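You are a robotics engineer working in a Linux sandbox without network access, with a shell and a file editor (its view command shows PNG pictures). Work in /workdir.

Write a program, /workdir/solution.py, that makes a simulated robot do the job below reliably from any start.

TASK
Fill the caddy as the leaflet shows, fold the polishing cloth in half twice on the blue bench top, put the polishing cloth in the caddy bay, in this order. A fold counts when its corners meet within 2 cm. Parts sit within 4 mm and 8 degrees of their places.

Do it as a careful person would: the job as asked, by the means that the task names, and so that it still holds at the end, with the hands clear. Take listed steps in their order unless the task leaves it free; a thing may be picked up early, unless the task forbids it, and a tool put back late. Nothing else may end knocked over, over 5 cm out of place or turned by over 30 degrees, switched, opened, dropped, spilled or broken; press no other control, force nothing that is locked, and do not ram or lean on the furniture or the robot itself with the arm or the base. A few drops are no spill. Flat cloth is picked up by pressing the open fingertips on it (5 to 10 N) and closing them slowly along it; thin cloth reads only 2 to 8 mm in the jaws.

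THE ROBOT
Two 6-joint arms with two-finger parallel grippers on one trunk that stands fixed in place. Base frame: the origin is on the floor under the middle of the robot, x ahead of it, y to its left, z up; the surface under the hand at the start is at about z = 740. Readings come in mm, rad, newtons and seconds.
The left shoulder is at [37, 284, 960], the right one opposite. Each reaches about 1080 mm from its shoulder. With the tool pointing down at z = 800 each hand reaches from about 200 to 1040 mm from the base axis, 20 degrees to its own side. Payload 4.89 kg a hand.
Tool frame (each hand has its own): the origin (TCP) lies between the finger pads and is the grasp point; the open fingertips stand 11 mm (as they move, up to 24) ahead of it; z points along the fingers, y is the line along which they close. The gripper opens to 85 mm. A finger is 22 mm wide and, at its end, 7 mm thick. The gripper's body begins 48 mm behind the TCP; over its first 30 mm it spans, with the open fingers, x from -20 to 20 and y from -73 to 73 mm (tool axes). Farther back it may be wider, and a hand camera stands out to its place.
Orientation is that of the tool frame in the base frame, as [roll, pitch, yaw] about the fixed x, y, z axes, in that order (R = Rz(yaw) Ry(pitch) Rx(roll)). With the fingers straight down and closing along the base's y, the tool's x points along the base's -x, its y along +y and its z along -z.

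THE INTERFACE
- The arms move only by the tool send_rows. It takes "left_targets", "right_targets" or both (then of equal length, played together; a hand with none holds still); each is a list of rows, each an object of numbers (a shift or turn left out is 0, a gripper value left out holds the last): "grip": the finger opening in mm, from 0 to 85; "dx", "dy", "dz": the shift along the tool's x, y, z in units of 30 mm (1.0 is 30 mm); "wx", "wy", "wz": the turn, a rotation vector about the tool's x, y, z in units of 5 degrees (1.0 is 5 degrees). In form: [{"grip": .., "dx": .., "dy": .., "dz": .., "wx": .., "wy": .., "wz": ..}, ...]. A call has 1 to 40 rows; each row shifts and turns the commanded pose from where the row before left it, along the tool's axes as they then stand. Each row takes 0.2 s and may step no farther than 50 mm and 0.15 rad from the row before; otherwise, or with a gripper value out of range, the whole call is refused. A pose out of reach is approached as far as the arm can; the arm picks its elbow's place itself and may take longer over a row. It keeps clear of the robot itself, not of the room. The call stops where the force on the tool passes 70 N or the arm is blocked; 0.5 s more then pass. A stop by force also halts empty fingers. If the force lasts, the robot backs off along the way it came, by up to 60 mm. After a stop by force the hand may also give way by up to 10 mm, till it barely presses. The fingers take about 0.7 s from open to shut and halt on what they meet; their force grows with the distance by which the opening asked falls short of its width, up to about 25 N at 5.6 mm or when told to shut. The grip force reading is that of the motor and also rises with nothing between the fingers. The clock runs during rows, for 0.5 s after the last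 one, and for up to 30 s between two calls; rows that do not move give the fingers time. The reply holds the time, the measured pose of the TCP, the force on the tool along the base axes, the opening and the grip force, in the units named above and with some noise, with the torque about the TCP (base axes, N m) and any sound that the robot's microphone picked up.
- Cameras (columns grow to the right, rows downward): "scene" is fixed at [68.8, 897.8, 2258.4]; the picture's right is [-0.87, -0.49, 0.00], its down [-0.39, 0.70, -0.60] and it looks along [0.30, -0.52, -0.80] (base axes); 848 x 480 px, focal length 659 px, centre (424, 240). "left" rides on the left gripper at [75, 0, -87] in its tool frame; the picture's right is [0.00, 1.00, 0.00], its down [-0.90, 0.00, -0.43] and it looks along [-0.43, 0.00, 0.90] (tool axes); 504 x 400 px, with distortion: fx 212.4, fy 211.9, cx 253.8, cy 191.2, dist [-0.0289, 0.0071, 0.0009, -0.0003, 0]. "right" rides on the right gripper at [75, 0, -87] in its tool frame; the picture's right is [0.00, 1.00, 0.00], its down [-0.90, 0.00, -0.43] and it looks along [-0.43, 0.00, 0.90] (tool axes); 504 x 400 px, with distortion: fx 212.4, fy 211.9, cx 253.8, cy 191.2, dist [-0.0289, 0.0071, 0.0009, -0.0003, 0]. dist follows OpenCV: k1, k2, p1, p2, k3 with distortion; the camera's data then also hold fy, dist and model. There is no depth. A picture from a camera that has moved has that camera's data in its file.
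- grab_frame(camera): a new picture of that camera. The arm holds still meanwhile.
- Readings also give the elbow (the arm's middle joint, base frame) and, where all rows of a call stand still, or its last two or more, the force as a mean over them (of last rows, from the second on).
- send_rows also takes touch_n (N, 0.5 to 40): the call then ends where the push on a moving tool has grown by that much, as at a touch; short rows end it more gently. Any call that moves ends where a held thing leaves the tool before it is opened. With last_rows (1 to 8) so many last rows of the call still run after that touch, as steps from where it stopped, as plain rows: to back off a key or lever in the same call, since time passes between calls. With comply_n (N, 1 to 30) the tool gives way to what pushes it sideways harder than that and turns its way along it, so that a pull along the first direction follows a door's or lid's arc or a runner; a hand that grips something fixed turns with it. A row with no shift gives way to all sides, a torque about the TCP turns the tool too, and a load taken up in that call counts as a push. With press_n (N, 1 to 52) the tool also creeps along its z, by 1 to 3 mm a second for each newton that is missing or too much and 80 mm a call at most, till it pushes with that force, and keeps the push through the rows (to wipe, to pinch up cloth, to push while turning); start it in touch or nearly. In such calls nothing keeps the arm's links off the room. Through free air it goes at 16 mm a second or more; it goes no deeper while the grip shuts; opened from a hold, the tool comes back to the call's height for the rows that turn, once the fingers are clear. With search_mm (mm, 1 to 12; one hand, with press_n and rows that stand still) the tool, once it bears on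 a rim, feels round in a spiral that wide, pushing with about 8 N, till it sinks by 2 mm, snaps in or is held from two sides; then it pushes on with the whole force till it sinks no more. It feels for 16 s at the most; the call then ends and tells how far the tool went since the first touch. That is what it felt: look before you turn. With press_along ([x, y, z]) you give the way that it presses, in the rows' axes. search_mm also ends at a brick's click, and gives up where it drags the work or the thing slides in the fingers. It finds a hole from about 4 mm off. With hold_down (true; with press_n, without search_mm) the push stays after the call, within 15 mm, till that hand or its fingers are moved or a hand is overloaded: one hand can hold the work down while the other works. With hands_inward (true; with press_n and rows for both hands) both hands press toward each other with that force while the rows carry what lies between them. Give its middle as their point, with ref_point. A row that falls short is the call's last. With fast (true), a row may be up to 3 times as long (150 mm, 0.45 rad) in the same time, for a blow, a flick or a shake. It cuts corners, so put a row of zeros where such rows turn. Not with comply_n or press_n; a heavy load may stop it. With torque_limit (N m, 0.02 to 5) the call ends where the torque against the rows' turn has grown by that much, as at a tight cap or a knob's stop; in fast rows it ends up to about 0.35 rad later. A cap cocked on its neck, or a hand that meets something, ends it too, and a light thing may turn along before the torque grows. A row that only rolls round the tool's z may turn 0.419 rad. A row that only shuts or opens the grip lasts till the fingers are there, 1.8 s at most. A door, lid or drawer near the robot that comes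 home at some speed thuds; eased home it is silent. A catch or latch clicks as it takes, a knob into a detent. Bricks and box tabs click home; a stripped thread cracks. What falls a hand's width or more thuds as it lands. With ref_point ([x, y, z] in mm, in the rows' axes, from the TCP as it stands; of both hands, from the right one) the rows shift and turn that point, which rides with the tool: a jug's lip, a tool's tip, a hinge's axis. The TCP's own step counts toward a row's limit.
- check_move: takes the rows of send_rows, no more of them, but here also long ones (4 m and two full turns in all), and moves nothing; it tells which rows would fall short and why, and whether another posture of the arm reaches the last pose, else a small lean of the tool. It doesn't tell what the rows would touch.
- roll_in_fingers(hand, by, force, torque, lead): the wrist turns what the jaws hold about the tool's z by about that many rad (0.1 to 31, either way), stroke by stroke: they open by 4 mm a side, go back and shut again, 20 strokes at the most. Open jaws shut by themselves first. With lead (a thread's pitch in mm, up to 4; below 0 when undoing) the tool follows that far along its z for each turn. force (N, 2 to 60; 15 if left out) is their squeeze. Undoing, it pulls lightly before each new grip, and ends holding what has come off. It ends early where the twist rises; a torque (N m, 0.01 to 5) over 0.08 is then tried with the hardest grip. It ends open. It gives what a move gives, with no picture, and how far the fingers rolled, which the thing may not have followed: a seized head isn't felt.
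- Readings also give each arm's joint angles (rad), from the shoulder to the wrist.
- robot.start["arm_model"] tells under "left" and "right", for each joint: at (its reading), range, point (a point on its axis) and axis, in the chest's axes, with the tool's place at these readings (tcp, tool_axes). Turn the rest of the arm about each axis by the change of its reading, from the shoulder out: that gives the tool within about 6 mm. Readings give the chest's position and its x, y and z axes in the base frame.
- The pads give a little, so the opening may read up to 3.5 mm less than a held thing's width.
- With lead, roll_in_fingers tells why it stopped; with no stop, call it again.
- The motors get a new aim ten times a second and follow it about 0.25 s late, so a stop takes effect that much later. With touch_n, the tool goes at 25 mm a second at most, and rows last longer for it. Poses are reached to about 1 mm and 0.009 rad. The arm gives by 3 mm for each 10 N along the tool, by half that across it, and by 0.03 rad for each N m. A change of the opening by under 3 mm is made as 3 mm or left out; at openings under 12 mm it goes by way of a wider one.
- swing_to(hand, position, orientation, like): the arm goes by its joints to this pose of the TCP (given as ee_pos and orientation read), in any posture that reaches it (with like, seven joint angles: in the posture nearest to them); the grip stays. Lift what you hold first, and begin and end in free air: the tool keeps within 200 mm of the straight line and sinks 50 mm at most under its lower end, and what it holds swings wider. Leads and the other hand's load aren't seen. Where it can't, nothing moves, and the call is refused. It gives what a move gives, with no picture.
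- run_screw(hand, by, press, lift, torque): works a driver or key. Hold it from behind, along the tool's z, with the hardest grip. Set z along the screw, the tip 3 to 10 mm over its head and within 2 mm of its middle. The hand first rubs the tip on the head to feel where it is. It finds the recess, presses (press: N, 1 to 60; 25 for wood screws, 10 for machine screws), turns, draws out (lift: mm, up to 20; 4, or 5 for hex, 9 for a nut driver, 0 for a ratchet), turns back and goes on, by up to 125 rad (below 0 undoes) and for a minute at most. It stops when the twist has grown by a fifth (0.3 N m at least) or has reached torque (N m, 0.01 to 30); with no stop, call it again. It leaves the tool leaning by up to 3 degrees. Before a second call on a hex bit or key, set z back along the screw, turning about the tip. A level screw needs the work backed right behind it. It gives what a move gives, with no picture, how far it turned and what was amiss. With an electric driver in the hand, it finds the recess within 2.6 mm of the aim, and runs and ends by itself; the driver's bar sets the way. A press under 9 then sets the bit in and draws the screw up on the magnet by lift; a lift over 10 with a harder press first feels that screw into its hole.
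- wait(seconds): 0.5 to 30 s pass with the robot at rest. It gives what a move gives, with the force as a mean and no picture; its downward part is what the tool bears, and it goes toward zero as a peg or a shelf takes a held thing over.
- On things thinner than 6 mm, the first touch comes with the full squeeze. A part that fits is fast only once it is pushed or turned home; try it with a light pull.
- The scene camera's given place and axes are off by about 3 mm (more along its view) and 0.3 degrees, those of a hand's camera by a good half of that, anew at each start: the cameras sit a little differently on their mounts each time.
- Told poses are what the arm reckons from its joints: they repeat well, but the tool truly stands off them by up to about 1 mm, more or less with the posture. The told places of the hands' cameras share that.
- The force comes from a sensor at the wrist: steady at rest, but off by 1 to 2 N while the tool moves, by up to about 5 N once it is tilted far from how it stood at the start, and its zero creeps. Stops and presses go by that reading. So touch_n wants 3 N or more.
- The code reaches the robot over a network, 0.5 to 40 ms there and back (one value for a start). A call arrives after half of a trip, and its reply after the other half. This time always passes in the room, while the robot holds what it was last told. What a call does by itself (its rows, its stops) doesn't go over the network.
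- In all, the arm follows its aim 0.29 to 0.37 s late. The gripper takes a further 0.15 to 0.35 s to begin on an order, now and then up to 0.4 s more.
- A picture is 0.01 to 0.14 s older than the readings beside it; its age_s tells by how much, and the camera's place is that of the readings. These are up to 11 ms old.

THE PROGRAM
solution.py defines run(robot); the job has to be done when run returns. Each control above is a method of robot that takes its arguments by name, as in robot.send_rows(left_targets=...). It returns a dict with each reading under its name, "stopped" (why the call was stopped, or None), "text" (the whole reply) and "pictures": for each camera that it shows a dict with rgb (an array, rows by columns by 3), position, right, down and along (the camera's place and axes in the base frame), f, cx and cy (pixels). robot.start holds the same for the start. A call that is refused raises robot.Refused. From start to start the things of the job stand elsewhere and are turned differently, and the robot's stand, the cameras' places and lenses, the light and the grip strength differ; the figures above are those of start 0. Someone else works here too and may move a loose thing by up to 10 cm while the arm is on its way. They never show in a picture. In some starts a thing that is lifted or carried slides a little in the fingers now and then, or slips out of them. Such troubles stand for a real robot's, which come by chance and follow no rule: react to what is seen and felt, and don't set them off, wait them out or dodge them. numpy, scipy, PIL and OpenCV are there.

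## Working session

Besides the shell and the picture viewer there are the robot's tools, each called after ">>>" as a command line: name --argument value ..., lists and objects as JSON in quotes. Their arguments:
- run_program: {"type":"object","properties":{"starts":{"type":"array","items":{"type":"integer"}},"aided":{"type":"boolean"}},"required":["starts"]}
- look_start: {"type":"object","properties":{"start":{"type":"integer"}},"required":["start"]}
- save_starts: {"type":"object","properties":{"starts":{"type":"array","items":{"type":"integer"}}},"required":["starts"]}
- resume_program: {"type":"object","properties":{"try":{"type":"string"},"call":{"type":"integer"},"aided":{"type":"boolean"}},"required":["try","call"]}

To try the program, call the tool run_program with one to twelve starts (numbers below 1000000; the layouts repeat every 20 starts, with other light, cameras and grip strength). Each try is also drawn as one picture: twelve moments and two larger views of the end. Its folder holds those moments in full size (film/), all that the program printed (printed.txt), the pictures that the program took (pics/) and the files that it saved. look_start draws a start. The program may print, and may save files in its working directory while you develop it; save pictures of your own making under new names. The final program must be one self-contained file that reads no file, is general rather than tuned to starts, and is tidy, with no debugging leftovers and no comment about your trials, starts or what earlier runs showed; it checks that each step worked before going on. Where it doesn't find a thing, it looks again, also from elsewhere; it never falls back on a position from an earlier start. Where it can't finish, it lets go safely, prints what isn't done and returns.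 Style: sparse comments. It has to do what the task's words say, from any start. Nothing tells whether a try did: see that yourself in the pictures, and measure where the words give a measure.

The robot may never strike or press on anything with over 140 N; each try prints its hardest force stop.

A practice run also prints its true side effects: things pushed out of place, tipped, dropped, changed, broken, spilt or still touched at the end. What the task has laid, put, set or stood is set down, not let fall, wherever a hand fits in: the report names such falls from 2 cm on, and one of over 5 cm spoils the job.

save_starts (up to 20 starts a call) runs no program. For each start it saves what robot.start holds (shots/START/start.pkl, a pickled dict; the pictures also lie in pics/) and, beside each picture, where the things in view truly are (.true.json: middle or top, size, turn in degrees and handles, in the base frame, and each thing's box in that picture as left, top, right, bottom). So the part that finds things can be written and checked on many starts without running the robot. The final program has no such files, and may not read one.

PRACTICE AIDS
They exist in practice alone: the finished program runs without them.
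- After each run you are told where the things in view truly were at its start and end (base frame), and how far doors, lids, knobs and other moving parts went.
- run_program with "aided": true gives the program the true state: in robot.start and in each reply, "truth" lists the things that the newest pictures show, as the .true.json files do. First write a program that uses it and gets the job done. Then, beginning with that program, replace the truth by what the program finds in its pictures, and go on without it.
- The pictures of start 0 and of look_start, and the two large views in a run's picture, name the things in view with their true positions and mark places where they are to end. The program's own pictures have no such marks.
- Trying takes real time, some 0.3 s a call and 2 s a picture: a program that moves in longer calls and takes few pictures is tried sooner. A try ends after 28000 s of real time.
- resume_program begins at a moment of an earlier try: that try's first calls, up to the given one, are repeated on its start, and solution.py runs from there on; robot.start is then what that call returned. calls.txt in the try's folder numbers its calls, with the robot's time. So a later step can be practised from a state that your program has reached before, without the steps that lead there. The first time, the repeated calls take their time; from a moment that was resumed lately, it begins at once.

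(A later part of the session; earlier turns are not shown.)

```bash
cd /workdir && cat src/a_geom.py src/b_see.py
```

```text
"""Fills the caddy, folds the polishing cloth twice and lays it in the caddy's bay (mm, rad, N)."""
from contextlib import suppress
from itertools import product

import cv2
import numpy as np
from scipy.ndimage import map_coordinates
from scipy.optimize import least_squares
from scipy.spatial import ConvexHull
from scipy.spatial.transform import Rotation

HANDS = ("left", "right")
SIDE = {"left": 1, "right": -1}
X, Y = np.eye(2)
UP = np.array([0.0, 0.0, 1.0])
BENCH, BENCH_DEPTH = 740.0, 690.0

# In the leaflet's order. hole: place along the caddy's row; grasp: TCP height over the part's foot;
# warm_foot: whether the foot is less blue than the top.
FIELDS = ("colour", "radius", "shoulder", "cap", "height", "hole", "grasp", "warm_foot")
PARTS = {name: dict(zip(FIELDS, values)) for name, values in {
    "polish bottle": ("orange", 20, 74, 11.5, 98, -77.9, 65, True),
    "green dauber": ("green", 15, 57, 11.5, 64, -20.0, 55, False),
    "white dauber": ("white", 15, 57, 11.5, 64, 33.8, 55, True),
    "hole gauge": ("red", 10, 50, 6, 63, 82.9, 54, True),
}.items()}
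CADDY, BAY = np.array([210.0, 270.0]), np.array([200.0, 195.0])
CADDY_TOP, CADDY_FLOOR = BENCH + 30, BENCH + 4
HOLE_ROW, BAY_MIDDLE = 100.35, -32.5
LEAFLET_WIDTH = 420.0


class Failed(Exception):
    pass


class Slipped(Failed):
    pass


class Blocked(Failed):
    pass


def unit(v):
    return np.asarray(v, float) / np.linalg.norm(v)


def at(xy, z):
    xy = np.asarray(xy, float)[..., :2]
    return np.concatenate([xy, np.full(xy.shape[:-1] + (1,), z, float)], -1)


def heading(v):
    return float(np.arctan2(v[1], v[0]))


def wrap(angle, period=2 * np.pi):
    return (angle + period / 2) % period - period / 2


def spun(xy, angle):
    c, s = np.cos(angle), np.sin(angle)
    return np.asarray(xy, float) @ [[c, s], [-s, c]]


def turn(axis, angle):
    return Rotation.from_rotvec(unit(axis) * angle).as_matrix()


def down(yaw):
    """Tool pointing down, its camera looking toward the heading yaw."""
    return turn(UP, yaw) @ np.diag([-1.0, 1.0, -1.0])


def apart(a, b):
    return float(np.hypot(a[0] - b[0], a[1] - b[1]))


def placed(points, pose):
    points = np.array(points, float)
    points[..., :2] = spun(points[..., :2], pose[2]) + pose[:2]
    return points


def rectangle(size):
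    return np.array([[-1, -1], [1, -1], [1, 1], [-1, 1]]) * np.asarray(size) / 2


def circle(radius, n=24):
    angles = np.arange(n) * 2 * np.pi / n
    return radius * np.c_[np.cos(angles), np.sin(angles)]


def part_shape(name, xy, foot=BENCH, top=None):
    """Points of the part's hull, standing, or lying with its top toward the given heading."""
    p = PARTS[name]
    rings = ((p["radius"], 0), (p["radius"], p["shoulder"]), (p["cap"], p["height"]))
    points = np.vstack([at(circle(r), z) for r, z in rings])
    if top is not None:
        points = points[:, ::-1] + [-p["height"] / 2, 0, p["radius"]]
    return placed(points + foot * UP, [*xy, top or 0])


def box_shape(size, height, pose):
    return placed(np.vstack([at(rectangle(size), BENCH + z) for z in (0, height)]), pose)


def caddy_shape(pose):
    return box_shape(CADDY, CADDY_TOP - BENCH, pose)


def leaflet_shape(foot):
    section = ((0, 0), (135, 265), (195, 0))
    return placed([[x, s * LEAFLET_WIDTH / 2, BENCH + z] for x, z in section for s in (-1, 1)], foot)


def hole_of(name, caddy):
    return placed([PARTS[name]["hole"], HOLE_ROW], caddy)


class View:
    """A hand camera's picture, sorted by colour; the blue bench serves as white balance."""

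    def __init__(self, picture, opening, mount):
        self.picture, self.mount = picture, mount
        rgb = cv2.GaussianBlur(picture["rgb"].astype(np.float32), (0, 0), 0.8) + 4
        row, column = np.indices(rgb.shape[:2])
        row, column = (row - picture["cy"]) / picture["f"], (column - picture["cx"]) / picture["f"]
        self.clear = (row < 0.125) | ((row < 0.6) & (np.abs(column) < (opening / 2 - 3) / 130))
        blue = np.log(rgb[..., 2] / rgb[..., 0])
        lit = rgb[..., 1] > 55
        bench = np.median(rgb[lit & (np.abs(blue - np.percentile(blue[lit], 96)) < 0.16)], axis=0)
        rgb = rgb / bench * np.float32([0.82, 1, 1.21])
        a, b = np.log(rgb[..., 0] / rgb[..., 1]), np.log(rgb[..., 2] / rgb[..., 1])
        hue, strength = np.degrees(np.arctan2(b, a)), np.hypot(a, b)
        self.light = rgb[..., 1]
        self.blueness = rgb[..., 2] - rgb[..., 0]
        blue = (b - a > 0.2) & (a < 0)
        grey = (strength < 0.2) & ~blue
        self.masks = {
            "blue": blue,
            "grey": grey,
            "white": grey & (self.light > 0.85),
            "red": (strength > 0.28) & (hue > -18) & (hue < 40),
            "orange": (strength > 0.5) & (hue > -64) & (hue < -30),
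            "yellow": (strength > 0.33) & (hue > -94) & (hue < -66),
            "green": (strength > 0.35) & (hue > -135) & (hue < -96),
        }

    def frame(self, mount=None):
        mount = self.mount if mount is None else mount
        axes = np.array([self.picture[k] for k in ("right", "down", "along")], float)
        return self.picture["position"] + mount[:3] @ axes, Rotation.from_rotvec(mount[3:] / 1000).as_matrix() @ axes

    def project(self, points, mount=None):
        eye, axes = self.frame(mount)
        local = (points - eye) @ axes.T
        x, y = np.moveaxis(local[..., :2] / np.maximum(local[..., 2:], 1), -1, 0)
        k1, k2, p1, p2, k3 = self.picture["dist"]
        r = np.minimum(x * x + y * y, 3)
        gain = 1 + r * (k1 + r * (k2 + r * k3)) + 2 * (p1 * np.clip(y, -2, 2) + p2 * np.clip(x, -2, 2))
        return np.stack([self.picture["f"] * (x * gain + p2 * r) + self.picture["cx"],
                         self.picture["fy"] * (y * gain + p1 * r) + self.picture["cy"]], -1)

    def ground(self, pixels, z):
        p = self.picture
        lens = np.array([[p["f"], 0, p["cx"]], [0, p["fy"], p["cy"]], [0, 0, 1]])
        flat = cv2.undistortPoints(np.array(pixels, float).reshape(-1, 1, 2), lens, np.array(p["dist"], float))
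        eye, axes = self.frame()
        rays = at(flat[:, 0], 1) @ axes
        return (eye + rays * (z - eye[2]) / np.minimum(rays[:, 2:], -0.01))[:, :2]

    def sample(self, image, pixels):
        return map_coordinates(image.astype(np.float32), [pixels[..., 1], pixels[..., 0]], order=1)


def grid(low, high, cell):
    return np.stack(np.meshgrid(*[np.arange(a, b, cell) for a, b in zip(low, high)], indexing="ij"), -1).astype(float)


def share(views, colour, points):
    """For each point, the share of the views that show the colour there; 0 where none sees it."""
    seen = hits = 0
    for view in views:
        pixels = view.project(points)
        seen = seen + view.sample(view.clear, pixels)
        hits = hits + view.sample(view.masks[colour] & view.clear, pixels)
    return hits / np.maximum(seen, 1)


def outline_edges(view, shape, reach):
    """Points on a convex shape's silhouette (as vertex weights), and where the bench begins beside each."""
    pixels = view.project(shape)
    hull = ConvexHull(pixels).vertices
    weights, normals = [], []
    for i, j in zip(hull, np.roll(hull, -1)):
        n = int(np.ceil(np.linalg.norm(shape[j] - shape[i]) / 4))
        for t in (np.arange(n) + 0.5) / n:
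            weights.append(np.bincount([i, j], [1 - t, t], len(shape)))
            normals.append(spun(unit(pixels[j] - pixels[i]), -np.pi / 2))
    weights, normals = np.array(weights), np.array(normals)
    steps = np.arange(-reach - 3, reach + 3.1, 0.5)
    start = view.project(weights @ shape)
    lines = start[:, None] + steps[:, None] * normals[:, None]
    profile = view.sample(view.blueness, lines)
    rise = np.gradient(profile, axis=1)
    jump = (profile[:, 9:-3] - profile[:, 3:-9]) * (view.sample(view.masks["blue"], lines)[:, 12:] > 0.5)
    peak = np.argmax(jump, axis=1) + 6
    weight = np.maximum(rise, 0) ** 2 * (np.abs(steps - steps[peak, None]) <= 2.5) + 1e-12
    found = start + normals * (weight @ steps / weight.sum(1))[:, None]
    seen = view.sample(view.clear, lines).min(1) > 0.99
    good = seen & (jump.max(1) > 0.08)
    return weights[good], normals[good], found[good], seen.sum()


def fit_outline(views, shape_at, pose, reaches=(10, 5, 3), calibrate=False):
    """Returns the fitted pose, the share of the visible outline that agrees, and the camera's mounting error."""
    n = len(pose)
    state = np.r_[pose, views[0].mount] if calibrate else np.array(pose, float)
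    for reach in reaches:
        if calibrate:
            for view in views:
                view.mount = state[n:]
        edges = [outline_edges(view, shape_at(state[:n]), reach) for view in views]
        if sum(len(e[0]) for e in edges) < 8:
            return state[:n], 0.0, views[0].mount

        def misses(s):
            shape, mount = shape_at(s[:n]), s[n:] if calibrate else None
            return np.concatenate([((view.project(weights @ shape, mount) - found) * normals).sum(1)
                                   for view, (weights, normals, found, _) in zip(views, edges)])

        state = least_squares(lambda s: np.r_[misses(s), 0.3 * s[n:]], state, loss="cauchy",
                              f_scale=reach / 5, x_scale="jac").x
    agreed = (np.abs(misses(state)) < 1.5).sum() / sum(e[3] for e in edges)
    return state[:n], agreed, state[n:] if calibrate else views[0].mount


def find_bench(views):
    """The low and the high corner of the bench top, as far as it is seen."""
    cells = grid((150, -900), (1300, 900), 5)
    blue = opened(share(views, "blue", at(cells, BENCH)) > 0.6, 3)
    count, labels, stats, _ = cv2.connectedComponentsWithStats(blue)
    points = cells[np.isin(labels, [i for i in range(1, count) if stats[i, cv2.CC_STAT_AREA] > 1500])]
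    return np.percentile(points, [0.2, 99.8], axis=0) if len(points) else None


def find_box(views, bench, size, z, yaws):
    """Pose and score of the grey rectangle that is best surrounded by bench or cloth."""
    cells = grid(bench[0], bench[1], 5)
    grey, blue, yellow = (share(views, colour, at(cells, z)) for colour in ("grey", "blue", "yellow"))
    offsets = grid((-250, -250), (251, 251), 5)
    best = None, -np.inf
    for yaw in yaws:
        beyond = (np.abs(spun(offsets, -yaw)) - np.asarray(size) / 2).max(-1)
        inside, ring = beyond < 0, (beyond > 5) & (beyond < 30)
        score = sum(cv2.filter2D(image, -1, kernel / kernel.sum(), borderType=cv2.BORDER_CONSTANT)
                    for image, kernel in ((grey - blue - yellow, inside), (blue + yellow, ring)))
        if score.max() > best[1]:
            best = np.r_[cells.reshape(-1, 2)[score.argmax()], yaw], score.max()
    return best


def find_leaflet(views, bench):
    pose, score = find_box(views, bench, (50, LEAFLET_WIDTH), BENCH + 10, np.radians(np.arange(-20, 21, 2)))
    return np.r_[placed([-25, 0], pose), pose[2]] if score > 1 else None


def find_caddy(views, bench, before):
    """The caddy's pose; of its two ways round, the one nearer to its pose before."""
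    yaws = np.radians(np.arange(-90, 90, 4)) + (0 if before is None else before[2])
    pose, score = find_box(views, bench, CADDY, CADDY_TOP - 5, yaws)
    pose, agreed, _ = fit_outline(views, caddy_shape, pose, (8, 5))
    return pose if score > 1.2 and agreed > 0.4 else None


def hole_contrast(view, caddy):
    """How much darker it is just inside the holes' rims than just outside."""
    rims = [np.vstack([at(hole_of(name, caddy) + circle(p["radius"] + d), CADDY_TOP) for name, p in PARTS.items()])
            for d in (-2, 4)]
    inside, outside = (np.log(view.sample(view.light, view.project(rim)) + 0.05) for rim in rims)
    seen = np.minimum(*(view.sample(view.clear, view.project(rim)) for rim in rims)) > 0.99
    return np.mean(np.clip(outside - inside, -0.3, 0.3) * seen)


def silhouettes(view, shapes, margin=1):
    mask = np.zeros(view.clear.shape, np.uint8)
    for shape in shapes:
        outline = cv2.convexHull(np.int32(view.project(shape).clip(-5000, 5000).round()))
        cv2.fillConvexPoly(mask, outline, 1)
        cv2.polylines(mask, [outline], True, 1, margin)
    return mask > 0


def opened(mask, size):
    return cv2.morphologyEx(np.uint8(mask), cv2.MORPH_OPEN, np.ones((size, size)))


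def blobs(view, name, bench, hidden):
    """Rough places (xy, merit) of patches that have the part's colour and about its size."""
    part = PARTS[name]
    mask = view.masks[part["colour"]] & view.clear & ~silhouettes(view, hidden, 5)
    mask = opened(mask, {"white": 5, "red": 1}.get(part["colour"], 2))
    count, labels = cv2.connectedComponents(cv2.dilate(mask, np.ones((3, 3))))
    found, eye = [], view.frame()[0]
    for i in range(1, count):
        hull = cv2.convexHull(cv2.findNonZero(np.uint8(labels == i)))
        middle, size, _ = cv2.minAreaRect(np.float32(view.ground(hull, BENCH + 0.7 * part["shoulder"])))
        slant, width = apart(middle, eye) / (eye[2] - BENCH), min(size) / (2 * part["radius"])
        if 0.5 < width < 1.9 and max(size) < 2 * part["height"] and np.all((bench[0] < middle) & (middle < bench[1])):
            found.append((np.array(middle), -abs(np.log(width / 1.15)) - 0.3 * slant))
    return found


def measure_part(view, name, rough, others):
    """From close above: (xy, None) if the part stands, (xy, heading of its top) if it lies, else None."""
    part, masks = PARTS[name], view.masks
    thing = ~(masks["blue"] | masks["yellow"] | silhouettes(view, others, 3))
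    if part["colour"] != "white":
        thing |= masks[part["colour"]]
    thing = cv2.morphologyEx(np.uint8(thing & view.clear), cv2.MORPH_CLOSE, np.ones((3, 3)))
    _, labels = cv2.connectedComponents(opened(thing, 9))
    under = labels[silhouettes(view, [part_shape(name, rough)]) & (labels > 0)]
    if not len(under):
        return None
    thing = labels == np.bincount(under).argmax()
    hull = cv2.convexHull(cv2.findNonZero(np.uint8(thing)))

    def overlap(shape):
        model = silhouettes(view, [shape]) & view.clear
        return (model & thing).sum() / (model | thing).sum()

    foot = np.array(cv2.minAreaRect(np.float32(view.ground(hull, BENCH + 0.7 * part["shoulder"])))[0])
    fitted, agreed, _ = fit_outline([view], lambda xy: part_shape(name, xy), foot, (6, 3))
    foot = fitted if agreed > 0.4 else foot
    level = BENCH + part["radius"]
    middle, size, angle = cv2.minAreaRect(np.float32(view.ground(hull, level)))
    top = np.radians(angle + 90 * (size[0] < size[1]))
    if overlap(part_shape(name, foot)) > max(overlap(part_shape(name, middle, top=top)), 0.55):
        return foot, None
    ends = [view.project(at(placed(circle(4) * [1, 2] + (part["height"] / 2 - 9) * X, [*middle, t]), level + 8))
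            for t in (top, top + np.pi)]
    tints = [np.mean(view.sample(view.blueness / view.light, end)) for end in ends]
    if (tints[0] > tints[1]) != part["warm_foot"]:
        top += np.pi
    return (np.array(middle), top) if overlap(part_shape(name, middle, top=top)) > 0.55 else None


def rim_of(corners):
    return np.vstack([np.linspace(a, b, 30) for a, b in zip(corners, np.roll(corners, 1, axis=0))])


def caddy_misfit(view, caddy):
    """The share of the caddy's rim along which the view shows it elsewhere."""
    return sum(share([view], colour, at(rim_of(placed(rectangle(CADDY + margin), caddy)), CADDY_TOP)).mean()
               for colour, margin in (("blue", -10), ("grey", 14)))


def shows_seated(view, name, caddy):
    part, hole = PARTS[name], hole_of(name, caddy)
    if part["colour"] == "white":
        top, deck = (np.median(view.sample(view.light, view.project(at(hole + circle(r), z))))
                     for r, z in ((7, CADDY_FLOOR + part["height"]), (29, CADDY_TOP)))
        return top > deck
    ring = at(hole + circle(part["radius"] - 2), CADDY_FLOOR + part["shoulder"])
    return share([view], part["colour"], ring).mean() > 0.2


def front_edge(view, near):
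    """The x of the bench's front edge near the given place."""
    cells = grid(near - [25, 80], near + [25, 80], 0.5)
    profiles = cv2.blur(view.sample(view.blueness, view.project(at(cells, BENCH))), (9, 3))
    return float(np.median(cells[np.gradient(profiles, axis=0).argmax(0), 0, 0]))


def cloth_outline(views, middle, span, z=BENCH + 2, cell=1):
    cells = grid(middle[:2] - span, middle[:2] + span, cell)
    mask = opened(share(views, "yellow", at(cells, z)) > 0.5, 3)
    contours, _ = cv2.findContours(mask, cv2.RETR_EXTERNAL, cv2.CHAIN_APPROX_NONE)
    if not contours or max(map(cv2.contourArea, contours)) * cell ** 2 < 1000:
        raise Failed("the cloth isn't in view")
    column, row = max(contours, key=cv2.contourArea)[:, 0].T
    return cells[row, column]


def area(outline):
    return cv2.contourArea(np.float32(outline))


def corner_of(outline, outward):
    """Where the two hems meet that end at the outline's farthest point in the given direction."""
    outline = np.roll(outline, -np.argmax(outline @ outward), axis=0)
    a, b = (cv2.fitLine(np.float32(hem), cv2.DIST_L2, 0, 0.01, 0.01)[:, 0] for hem in (outline[8:45], outline[-45:-8]))
    corner = a[2:] + a[:2] * np.linalg.lstsq(np.c_[a[:2], -b[:2]], b[2:] - a[2:], rcond=None)[0][0]
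    return np.array(corner if apart(corner, outline[0]) < 9 else outline[0], float)


def corners_of(outline):
    """Near left, near right, far right and far left corner."""
    yaw = wrap(np.radians(cv2.minAreaRect(np.float32(outline))[2]), np.pi / 2)
    return np.array([corner_of(outline, spun(d, yaw)) for d in ([-1, 1], [-1, -1], [1, -1], [1, 1])])


def shows_cloth(views, corners):
    """Whether the views fit a cloth with these corners."""
    rim = rim_of(corners)
    out = rim - corners.mean(0)
    out *= 14 / np.linalg.norm(out, axis=1, keepdims=True)
    wrong = share(views, "blue", at(rim - out, BENCH + 2)) + share(views, "yellow", at(rim + out, BENCH + 2))
    return wrong.mean() < 0.08
```

```bash
cd /workdir && cat src/c_arms.py src/d_bench.py
```

```text
SHOULDERS = {hand: np.array([60.0, 420.0 * SIDE[hand], 960.0]) for hand in HANDS}


def tip(opening):
    """How far the fingertips stand ahead of the TCP."""
    return float(np.interp(opening, [0, 20, 40, 55, 70, 85], [24.3, 24, 22.5, 20.3, 16.6, 11]))


def wrist(hand, pose):
    return pose[0] - 242 * pose[1][:, 2] - SHOULDERS[hand]


def straight_yaw(hand, pose):
    """The arm's heading: the tool's yaw with the last joint at the middle of its range."""
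    w = wrist(hand, pose)
    return heading(w) + SIDE[hand] * np.arcsin(min(133 / np.hypot(w[0], w[1]), 1))


def yaw_of(hand, pose):
    _, _, z, w = Rotation.from_matrix(pose[1] @ down(0).T).as_quat()
    middle = straight_yaw(hand, pose)
    return middle + wrap(2 * np.arctan2(z, w) - middle)


def wrist_axle(hand, pose):
    """Both ends of the axle at the forearm's end, from the shoulder; the second lies in the arm's plane."""
    across = at(spun(Y, straight_yaw(hand, pose)), 0)
    inner = wrist(hand, pose) - 100 * unit(np.cross(pose[1][:, 2], across))
    return np.array([inner, inner + 133 * SIDE[hand] * across])


def spare_reach(hand, pose):
    return 817 - np.linalg.norm(wrist_axle(hand, pose)[1])


def reachable(hand, pose):
    return (spare_reach(hand, pose) > 8 and np.hypot(*wrist(hand, pose)[:2]) > 280
            and abs(yaw_of(hand, pose) - straight_yaw(hand, pose)) < 2.85)


def hand_spheres(hand, pose, opening):
    """Spheres (x, y, z, radius) that cover fingers, gripper, camera and wrist."""
    w, t = opening / 2, tip(opening)
    finger = [(x, w + 4, t - 4, 4) for x in (-7, 7)] + [(x, w + 8, t - 27, 8) for x in (-4, 4)]
    finger += [(0, w + 15, t - 52, 15), (0, w + 13, -66, 20), (0, 22, -68, 20)]
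    body = [(0, 0, -68, 20), (0, 0, -110, 42), (0, 0, -160, 45), (0, 0, -205, 45), (0, 0, -242, 60),
            (-42, 0, -122, 20), (80, 0, -100, 25), (52, 0, -112, 14)]
    spheres = np.vstack([finger, np.array(finger) * [1, -1, 1, 1], body])
    return np.r_[np.c_[pose[0] + spheres[:, :3] @ pose[1].T, spheres[:, 3]],
                 np.c_[SHOULDERS[hand] + wrist_axle(hand, pose), [75, 75]]]


def lowest(spheres):
    return (spheres[:, 2] - spheres[:, 3]).min()


def within_reach(hand, p, R):
    out = wrist(hand, (p, R))[:2]
    shift = max(290 - np.hypot(*out), 0) + 1.2 * min(spare_reach(hand, (p, R)) - 8, 0)
    return p + shift * at(unit(out), 0), R


def route(hand, start, goal, height):
    """Up to the height, across within the arm's reach and the wrist's range, and down to the goal."""
    yaws = [yaw_of(hand, pose) for pose in (start, goal)]
    tilts = [Rotation.from_matrix(pose[1] @ down(yaw).T).as_rotvec() for pose, yaw in zip((start, goal), yaws)]
    ends = [at(pose[0], max(pose[0][2], height)) for pose in (start, goal)]
    path = []
    for k in np.linspace(0, 1, 2 + int(max(apart(*ends) / 85, abs(yaws[1] - yaws[0]) / 0.55))):
        p, yaw, tilt = ((1 - k) * a + k * b for a, b in (ends, yaws, tilts))
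        path.append(within_reach(hand, p, Rotation.from_rotvec(tilt).as_matrix() @ down(yaw)))
    lift = [within_reach(hand, p + min(end[2] - p[2], 65) * UP, R) for (p, R, *_), end in zip((start, goal), ends)]
    return [lift[0], *path[:-1], (*path[-1], *goal[2:]), lift[1], goal]


class Arms:
    """Moves the hands through poses (position, rotation[, opening]) in the base frame."""

    def __init__(self, robot):
        self.robot, self.state = robot, robot.start
        self.mount = {hand: np.zeros(6) for hand in HANDS}

    def pose(self, hand):
        return (np.array(self.state[hand + "_ee_pos"], float),
                Rotation.from_euler("xyz", self.state[hand + "_orientation"]).as_matrix())

    def opening(self, hand):
        return self.state[hand + "_opening"]

    def look(self, hand):
        return View(self.robot.grab_frame(camera=hand)["pictures"][hand], self.opening(hand), self.mount[hand])

    def rows(self, paths, step, spin):
        now = {hand: self.pose(hand) for hand in paths}
        rows = {hand: [] for hand in paths}
        for k in range(max(map(len, paths.values()))):
            goal = {hand: path[min(k, len(path) - 1)] for hand, path in paths.items()}
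            shift = {hand: goal[hand][0] - now[hand][0] for hand in paths}
            twist = {hand: Rotation.from_matrix(now[hand][1].T @ goal[hand][1]).as_rotvec() for hand in paths}
            n = 1 + int(max(max(np.linalg.norm(shift[h]) / step, np.linalg.norm(twist[h]) / spin) for h in paths))
            for hand in paths:
                for i in range(n):
                    R = now[hand][1] @ Rotation.from_rotvec(twist[hand] * i / n).as_matrix()
                    values = (*(R.T @ shift[hand] / n / 30), *(np.degrees(twist[hand]) / n / 5), *goal[hand][2:])
                    rows[hand].append(dict(zip(("dx", "dy", "dz", "wx", "wy", "wz", "grip"), map(float, values))))
            now = goal
        return rows

    def send(self, rows, **options):
        """Plays the rows; returns True if a touch that was asked for ended them."""
        for i in range(0, max(map(len, rows.values())), 40):
            self.state = self.robot.send_rows(**{h + "_targets": r[i:i + 40] for h, r in rows.items()}, **options)
            stop = self.state["stopped"]
            if stop and "left the tool" in stop:
                raise Slipped(stop)
            if stop and ("as was asked" in stop or "search_mm" in options):
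                return True
            if stop or "short by" in self.state["text"]:
                raise Blocked(stop or "a pose is out of reach")
        return False

    def go(self, paths, step=45, **options):
        return self.send(self.rows(paths, step, 0.14), **options)

    def move(self, hand, *path, **options):
        return self.go({hand: path}, **options)

    def grip(self, hand, opening):
        self.send({hand: [{"grip": float(opening)}]})

    def release(self, openings):
        for _ in range(2):
            with suppress(Slipped):
                self.send({hand: [{"grip": float(opening)}] for hand, opening in openings.items()})
                return

    def can(self, paths):
        try:
            reply = self.robot.check_move(**{h + "_targets": r for h, r in self.rows(paths, 400, 1.0).items()})
        except self.robot.Refused:
            return False
        return not any("fall short" in key for key in reply)


YAWS = np.arange(24) * np.pi / 12


class Workplace:
    """What stands on the bench, and hand moves that keep clear of it."""

    def __init__(self, robot):
        self.arms = Arms(robot)
        self.bench = self.leaflet = self.caddy = None
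        self.places, self.seated, self.views = {}, [], []
        self.holder, self.chosen, self.shunned = None, [], []

    def shapes(self, *without):
        shapes = {name: part_shape(name, xy) for name, xy in self.places.items()}
        shapes.update({name: part_shape(name, hole_of(name, self.caddy), CADDY_FLOOR) for name in self.seated})
        if self.leaflet is not None:
            shapes["leaflet"] = leaflet_shape(self.leaflet)
        if self.caddy is not None:
            shapes["caddy"] = caddy_shape(self.caddy)
        return [shape for name, shape in shapes.items() if name not in without]

    def lookalikes(self, name):
        return self.shapes(name) if PARTS[name]["colour"] == "white" else self.shapes(name, "caddy")

    def gauge(self, without=None):
        """A function that tells how far spheres stay from the things on the bench and the wall behind it."""
        shapes = self.shapes(without)
        if self.bench is not None:
            shapes.append(box_shape((100, 3000), 900, (self.bench[0][0] + BENCH_DEPTH + 50, 0, 0)))
        hulls = [ConvexHull(shape).equations for shape in shapes]
        return lambda s: min([((s[:, :3] @ e[:, :3].T + e[:, 3]).max(1) - s[:, 3]).min() for e in hulls], default=99)

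    def way(self, hand, goal):
        room, start, loaded = self.gauge(), self.arms.pose(hand), hand == self.holder
        for height in (145, 185, 250, 340):
            path = route(hand, start, goal, BENCH + height)
            spheres = [hand_spheres(hand, pose, self.arms.opening(hand)) for pose in path[1:-2]]
            spheres += [[*(p - 45 * UP), 25] for p, *_ in path[1:-2] if loaded]
            if room(np.vstack(spheres)) > 12:
                break
        return path

    def travel(self, hand, goal):
        self.arms.move(hand, *self.way(hand, goal), step=35 if hand == self.holder else 45)

    def park(self, *hands):
        goals = {hand: (np.array([380, 560 * SIDE[hand], BENCH + 245]), down(0)) for hand in hands}
        paths = {h: self.way(h, goal) for h, goal in goals.items() if apart(self.arms.pose(h)[0], goal[0]) > 20}
        if paths:
            self.arms.go(paths)

    def back_off(self, *hands):
        """Opens the hands, unless one holds a part, and lifts them off the work."""
        arms = self.arms
        for hand in hands:
            with suppress(Failed):
                if hand != self.holder:
                    arms.release({hand: min(arms.opening(hand) + 16, 85)})
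                p, R = arms.pose(hand)
                if p[2] < BENCH + 130:
                    p = p - 25 * R[:, 2]
                    arms.move(hand, *(within_reach(hand, q, R) for q in (p, at(p, BENCH + 140))), step=15)

    def choose(self, hand, options, opening, without=None):
        """Of (cost, poses) options, the poses that the hand reaches with the most room; None if there are none."""
        room, yaw, ranked = self.gauge(without), yaw_of(hand, self.arms.pose(hand)), []
        for cost, poses in options:
            p, R = poses[0]
            shunned = any(apart(p, q) < 60 and np.linalg.norm(R - S) < 0.8 for q, S in self.shunned)
            if not shunned and all(reachable(hand, pose) for pose in poses):
                spheres = np.vstack([hand_spheres(hand, pose, opening) for pose in poses])
                gap = room(spheres)
                if gap > 1 and lowest(spheres) > BENCH:
                    ranked.append((cost + 2 * abs(yaw_of(hand, poses[0]) - yaw) - min(gap, 25), poses))
        for _, poses in sorted(ranked, key=lambda option: option[0])[:12]:
            if poses[0][1][2, 2] < -0.99 or self.arms.can({hand: self.way(hand, poses[0]) + poses[1:]}):
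                self.chosen = poses[:1]
                return poses
        return None

    def look_at(self, hand, point, distance, yaws=YAWS, ahead=0):
        """A view from above the point, which lies that far ahead of the camera."""
        options = []
        for lean in (0, 0.25, -0.25, 0.5, -0.5):
            for R in (down(yaw) @ turn([0, 1, 0], lean) for yaw in yaws):
                options.append((100 * abs(lean), [(point - R @ [75 - ahead, 0, distance - 87], R)]))
        poses = self.choose(hand, options, 85)
        if poses is None:
            raise Failed(f"the {hand} hand can't look at {np.round(point)}")
        self.travel(hand, poses[0] if hand == self.holder else (*poses[0], 85))
        return self.arms.look(hand)

    def survey(self, wanted=()):
        """Finds the bench, leaflet, caddy and loose parts from above, from more places if one is missing."""
        arms = self.arms
        self.views, expected = [], set(wanted)
        for depth, y, yaw in ((None, 280, 0), (350, 280, 0), (200, 470, 0.9), (380, 430, -0.9), (230, 230, -1.3)):
            x = 400 if depth is None or self.bench is None else self.bench[0][0] + depth
            goals = {h: (np.array([min(x, 820), y * SIDE[h], BENCH + 360]), down(yaw * SIDE[h]), 85) for h in HANDS}
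            arms.go({hand: self.way(hand, goals[hand][:2 if hand == self.holder else 3]) for hand in HANDS})
            self.views += [arms.look(hand) for hand in HANDS]
            self.bench = find_bench(self.views)
            if depth and self.bench is not None and self.read_views() and expected <= {*self.places, *self.seated}:
                return
        raise Failed("not found: " + (", ".join(expected - {*self.places, *self.seated}) or "the caddy"))

    def read_views(self):
        self.leaflet, self.places = find_leaflet(self.views, self.bench), {}
        caddy = find_caddy(self.views, self.bench, self.caddy)
        if caddy is None:
            return False
        self.caddy = caddy
        for name in ("polish bottle", "green dauber", "hole gauge", "white dauber"):
            found = [blob for view in self.views for blob in blobs(view, name, self.bench, self.lookalikes(name))]
            if found and name not in self.seated:
                self.places[name] = max(found, key=lambda blob: blob[1])[0]
        return True

    def measure_caddy(self):
        """Views from opposite sides give the caddy's exact pose and the right camera's mounting error."""
        self.park("left")
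        views = [self.look_at("right", at(self.caddy, CADDY_TOP), 310, self.caddy[2] + YAWS[::12])]
        caddy, agreed, _ = fit_outline(views, caddy_shape, self.caddy)
        if agreed < 0.6:
            raise Failed("the caddy isn't where it was seen")
        self.caddy = max((caddy, caddy + [0, 0, np.pi]), key=lambda pose: hole_contrast(views[0], pose))
        row = at(placed([0, HOLE_ROW - 20], self.caddy), CADDY_TOP)
        middle = straight_yaw("right", (row, down(0)))
        for yaw in (middle - 1.5, middle + 1.5):
            views.append(self.look_at("right", row, 220, yaw + np.array([0, -0.3, 0.3])))
        caddy, agreed, mount = fit_outline(views, caddy_shape, self.caddy, (10, 5, 3, 3), calibrate=True)
        if agreed < 0.75 or np.abs(mount[:3]).max() > 9:
            raise Failed("the views of the caddy disagree")
        self.caddy, self.arms.mount["right"] = caddy, mount

    def follow_caddy(self):
        """Finds the caddy anew, as it may have been moved; returns a view of its holes."""
        for _ in range(3):
            view = self.look_at("right", at(placed([0, HOLE_ROW - 20], self.caddy), CADDY_TOP), 270, ahead=55)
            caddy, agreed, _ = fit_outline([view], caddy_shape, self.caddy)
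            DBG("follow", None, None, float(agreed), float(caddy_misfit(view, caddy)), caddy[:2] - self.caddy[:2])
            if agreed - caddy_misfit(view, caddy) / 2 > 0.55:
                self.caddy = caddy
                return view
            self.survey()
        raise Failed("the caddy isn't where it was seen")

    def free_spots(self, hands):
        """Bare places on the bench within these hands' reach and away from its edge, the best first."""
        cells = grid(self.bench[0] - 20, self.bench[1], 10)
        bare = np.uint8(share(self.views, "blue", at(cells, BENCH)) > 0.5)
        far = np.max([np.linalg.norm(cells - SHOULDERS[hand][:2], axis=-1) for hand in hands], axis=0)
        merit = np.minimum(10 * cv2.distanceTransform(bare, cv2.DIST_L2, 5), 70) - 0.6 * np.maximum(far - 850, 0)
        merit += 0.2 * np.minimum(cells[..., 0] - self.bench[0][0], 150) - 0.02 * np.abs(far - 600)
        spots = []
        for _ in range(6):
            spots.append(cells.reshape(-1, 2)[merit.argmax()])
            merit[np.linalg.norm(cells - spots[-1], axis=-1) < 50] = -np.inf
        return spots
```

```bash
cd /workdir && cat src/e_parts.py src/z_run.py
```

```text
class Filling:
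    """Stands one part in its hole, after setting it upright within the right hand's reach if need be."""

    def __init__(self, work, name):
        self.work, self.arms, self.name, self.part = work, work.arms, name, PARTS[name]
        self.width = 2 * self.part["radius"]
        self.upright = self.foot = None

    def run(self, again):
        work, name = self.work, self.name
        if work.holder:
            self.set_down()
        if again and self.is_seated():
            return
        if again or name not in work.places:
            work.survey([name])
        for _ in range(4):
            xy = work.places[name]
            hand, other = HANDS if apart(xy, SHOULDERS["right"]) > 885 and xy[1] > 0 else HANDS[::-1]
            work.park(other)
            if self.pick(hand) and hand == "right":
                return self.insert()
            self.set_down()
        raise Failed(f"the {name} doesn't stay upright")

    def locate(self, hand):
        work, name = self.work, self.name
        for _ in range(4):
            aim = work.places[name]
            view = work.look_at(hand, at(aim, BENCH + 60), 190)
            near = sorted((xy for xy, _ in blobs(view, name, work.bench, work.lookalikes(name))),
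                          key=lambda xy: apart(xy, aim))
            found = measure_part(view, name, near[0], work.shapes(name)) if near else None
            if found is None or apart(found[0], aim) > 150:
                break
            work.places[name] = found[0]
            if apart(found[0], aim) < 15:
                return found
        raise Failed(f"the {name} isn't where it was seen")

    def grasps(self, xy, top):
        """(cost, poses) options; a lying part is taken at a slant, so that a quarter turn stands it up."""
        if top is None:
            p, over = at(xy, BENCH + self.part["grasp"]), (self.part["height"] - self.part["grasp"] + 40) * UP
            return [(60 * abs(lean), [(p + over, R), (p, R)]) for lean in (0, 0.25, -0.25, 0.5, -0.5)
                    for R in (down(yaw) @ turn([0, 1, 0], lean) for yaw in YAWS)]
        options = []
        for side, least in ((1, 0.65), (-1, 0.35)):
            for lean in np.arange(0.1, 1.2, 0.15):
                R = down(top + np.pi * (side < 0)) @ turn([0, 1, 0], side * lean)
                p = at(xy - 4 * spun(X, top), BENCH + 3) - R @ [-11 * side, 0, tip(self.width)]
                options.append((20 * abs(lean - 0.8) + 25 * (lean < least), [(p + 70 * UP, R), (p, R)]))
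        return options

    def pick(self, hand):
        """Returns whether the part stood upright."""
        work, arms, name = self.work, self.arms, self.name
        xy, top = self.locate(hand)
        for opening in (self.width + 28, self.width + 10):
            poses = work.choose(hand, self.grasps(xy, top), opening, name)
            if poses:
                break
        else:
            raise Failed(f"no room to grasp the {name}")
        work.travel(hand, (*poses[0], opening))
        core = 0.6 * part_shape(name, xy, top=top) + 0.4 * at(xy, BENCH + 20)
        view = arms.look(hand)
        if np.mean(share([view], "blue", core) + share([view], "yellow", core)) > 0.3:
            raise Failed(f"the {name} has moved")
        if arms.move(hand, poses[1], step=5, touch_n=6):
            raise Failed(f"the fingers met something beside the {name}")
        arms.grip(hand, 0)
        if abs(arms.opening(hand) - self.width + 1) > 4:
            raise Failed(f"the {name} isn't in the jaws")
        p, R = arms.pose(hand)
        feet = [(at(xy, BENCH), R)]
        if top is not None:
            foot = at(xy - self.part["height"] / 2 * spun(X, top), BENCH + self.part["radius"])
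            feet.insert(0, (foot, turn(at(spun(Y, top), 0), -np.pi / 2) @ R))
        # Taken too steeply to be stood up, a lying part is first laid where there is more room.
        for foot, self.upright in feet:
            self.foot = R.T @ (foot - p) * [1, 0, 1]
            if lowest(hand_spheres(hand, self.standing(at(xy, BENCH), 0), self.width + 16)[:-2]) > BENCH + 2:
                break
        work.holder = hand
        del work.places[name]
        return top is None

    def standing(self, foot, spin):
        """The hand's pose with the held part upright and its foot at the given point."""
        R = turn(UP, spin) @ self.upright
        return foot - R @ self.foot, R

    def foot_height(self):
        p, R = self.arms.pose(self.work.holder)
        return (p + R @ self.foot)[2]

    def let_go(self):
        hand, self.work.holder = self.work.holder, None
        self.arms.release({hand: self.width + 16})
        p, R = self.arms.pose(hand)
        self.arms.move(hand, (p + 65 * UP, R), step=15)

    def set_down(self):
        work, arms, hand = self.work, self.arms, self.work.holder
        for xy in work.free_spots({hand, "right"}):
            options = [(0, [self.standing(at(xy, BENCH + z), spin) for z in (65, 30, 0)]) for spin in YAWS]
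            poses = work.choose(hand, options, self.width + 16)
            if poses:
                work.travel(hand, poses[1])
                arms.move(hand, (poses[2][0] - 10 * UP, poses[2][1]), step=3, touch_n=4)
                DBG("set", self, hand, xy, self.foot_height())
                if self.foot_height() < BENCH + 24:
                    work.places[self.name] = xy
                    return self.let_go()
        raise Failed(f"no room to set the {self.name} down")

    def over_hole(self):
        """Brings the part over its hole; returns the hand's spin."""
        work = self.work
        hole, square = hole_of(self.name, work.caddy), work.caddy[2] - heading(self.upright[:, 0])
        options = [(6 * abs(np.sin(k)), [self.standing(at(hole, CADDY_FLOOR + z), square + k) for z in (51, 8)])
                   for k in YAWS]
        poses = work.choose("right", options, self.width + 16)
        if poses is None:
            raise Failed(f"the hole for the {self.name} is out of reach")
        work.travel("right", poses[0])
        return heading(poses[0][1][:, 0]) - heading(self.upright[:, 0])

    def insert(self):
        work, arms = self.work, self.arms
        spin = self.over_hole()
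        if caddy_misfit(arms.look("right"), work.caddy) > 0.1:
            work.follow_caddy()
            spin = self.over_hole()
        hole = hole_of(self.name, work.caddy)
        path = [self.standing(at(hole, z), spin) for z in (CADDY_TOP + 18, CADDY_FLOOR - 6)]
        arms.move("right", *path, step=2.5, touch_n=3.5)
        first = self.foot_height()
        if first > CADDY_FLOOR + 18:
            along = list(map(float, -arms.pose("right")[1][2]))
            arms.send({"right": [{}] * 10}, press_n=8, search_mm=5, press_along=along)
        DBG("in", self, "right", first - CADDY_FLOOR, self.foot_height() - CADDY_FLOOR)
        if self.foot_height() > max(CADDY_FLOOR + 21, first - 20):
            raise Failed(f"the {self.name} didn't go into its hole")
        self.let_go()
        if not self.is_seated():
            raise Failed(f"the {self.name} isn't seen in its hole")

    def is_seated(self):
        self.work.park("left")
        if shows_seated(self.work.follow_caddy(), self.name, self.work.caddy):
            self.work.places.pop(self.name, None)
            self.work.seated.append(self.name)
        return self.name in self.work.seated


def attempt(work, step, tries):
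    for n in range(tries):
        try:
            step(n > 0)
            return True
        except Failed as why:
            print("trouble:", why)
            if isinstance(why, Slipped):
                work.holder = None
            if isinstance(why, Blocked):
                work.shunned += work.chosen
            work.back_off(*HANDS)
    return False


def run(robot):
    work = Workplace(robot)
    folding = Folding(work)
    stowing = Stowing(folding)
    steps = [("find the caddy", lambda again: (work.survey(), work.measure_caddy()), 3)]
    steps += [(f"stand the {name} in its hole", Filling(work, name).run, 15) for name in PARTS]
    steps += [("fold the cloth once", folding.first_fold, 3), ("fold it again", folding.second_fold, 1),
              ("put it in the bay", stowing.run, 3), ("settle it there", lambda again: stowing.settle(), 1)]
    while steps and attempt(work, *steps[0][1:]):
        steps.pop(0)
    with suppress(Failed):
        work.park(*HANDS)
    if steps:
        print("not done:", "; ".join(step[0] for step in steps))
```

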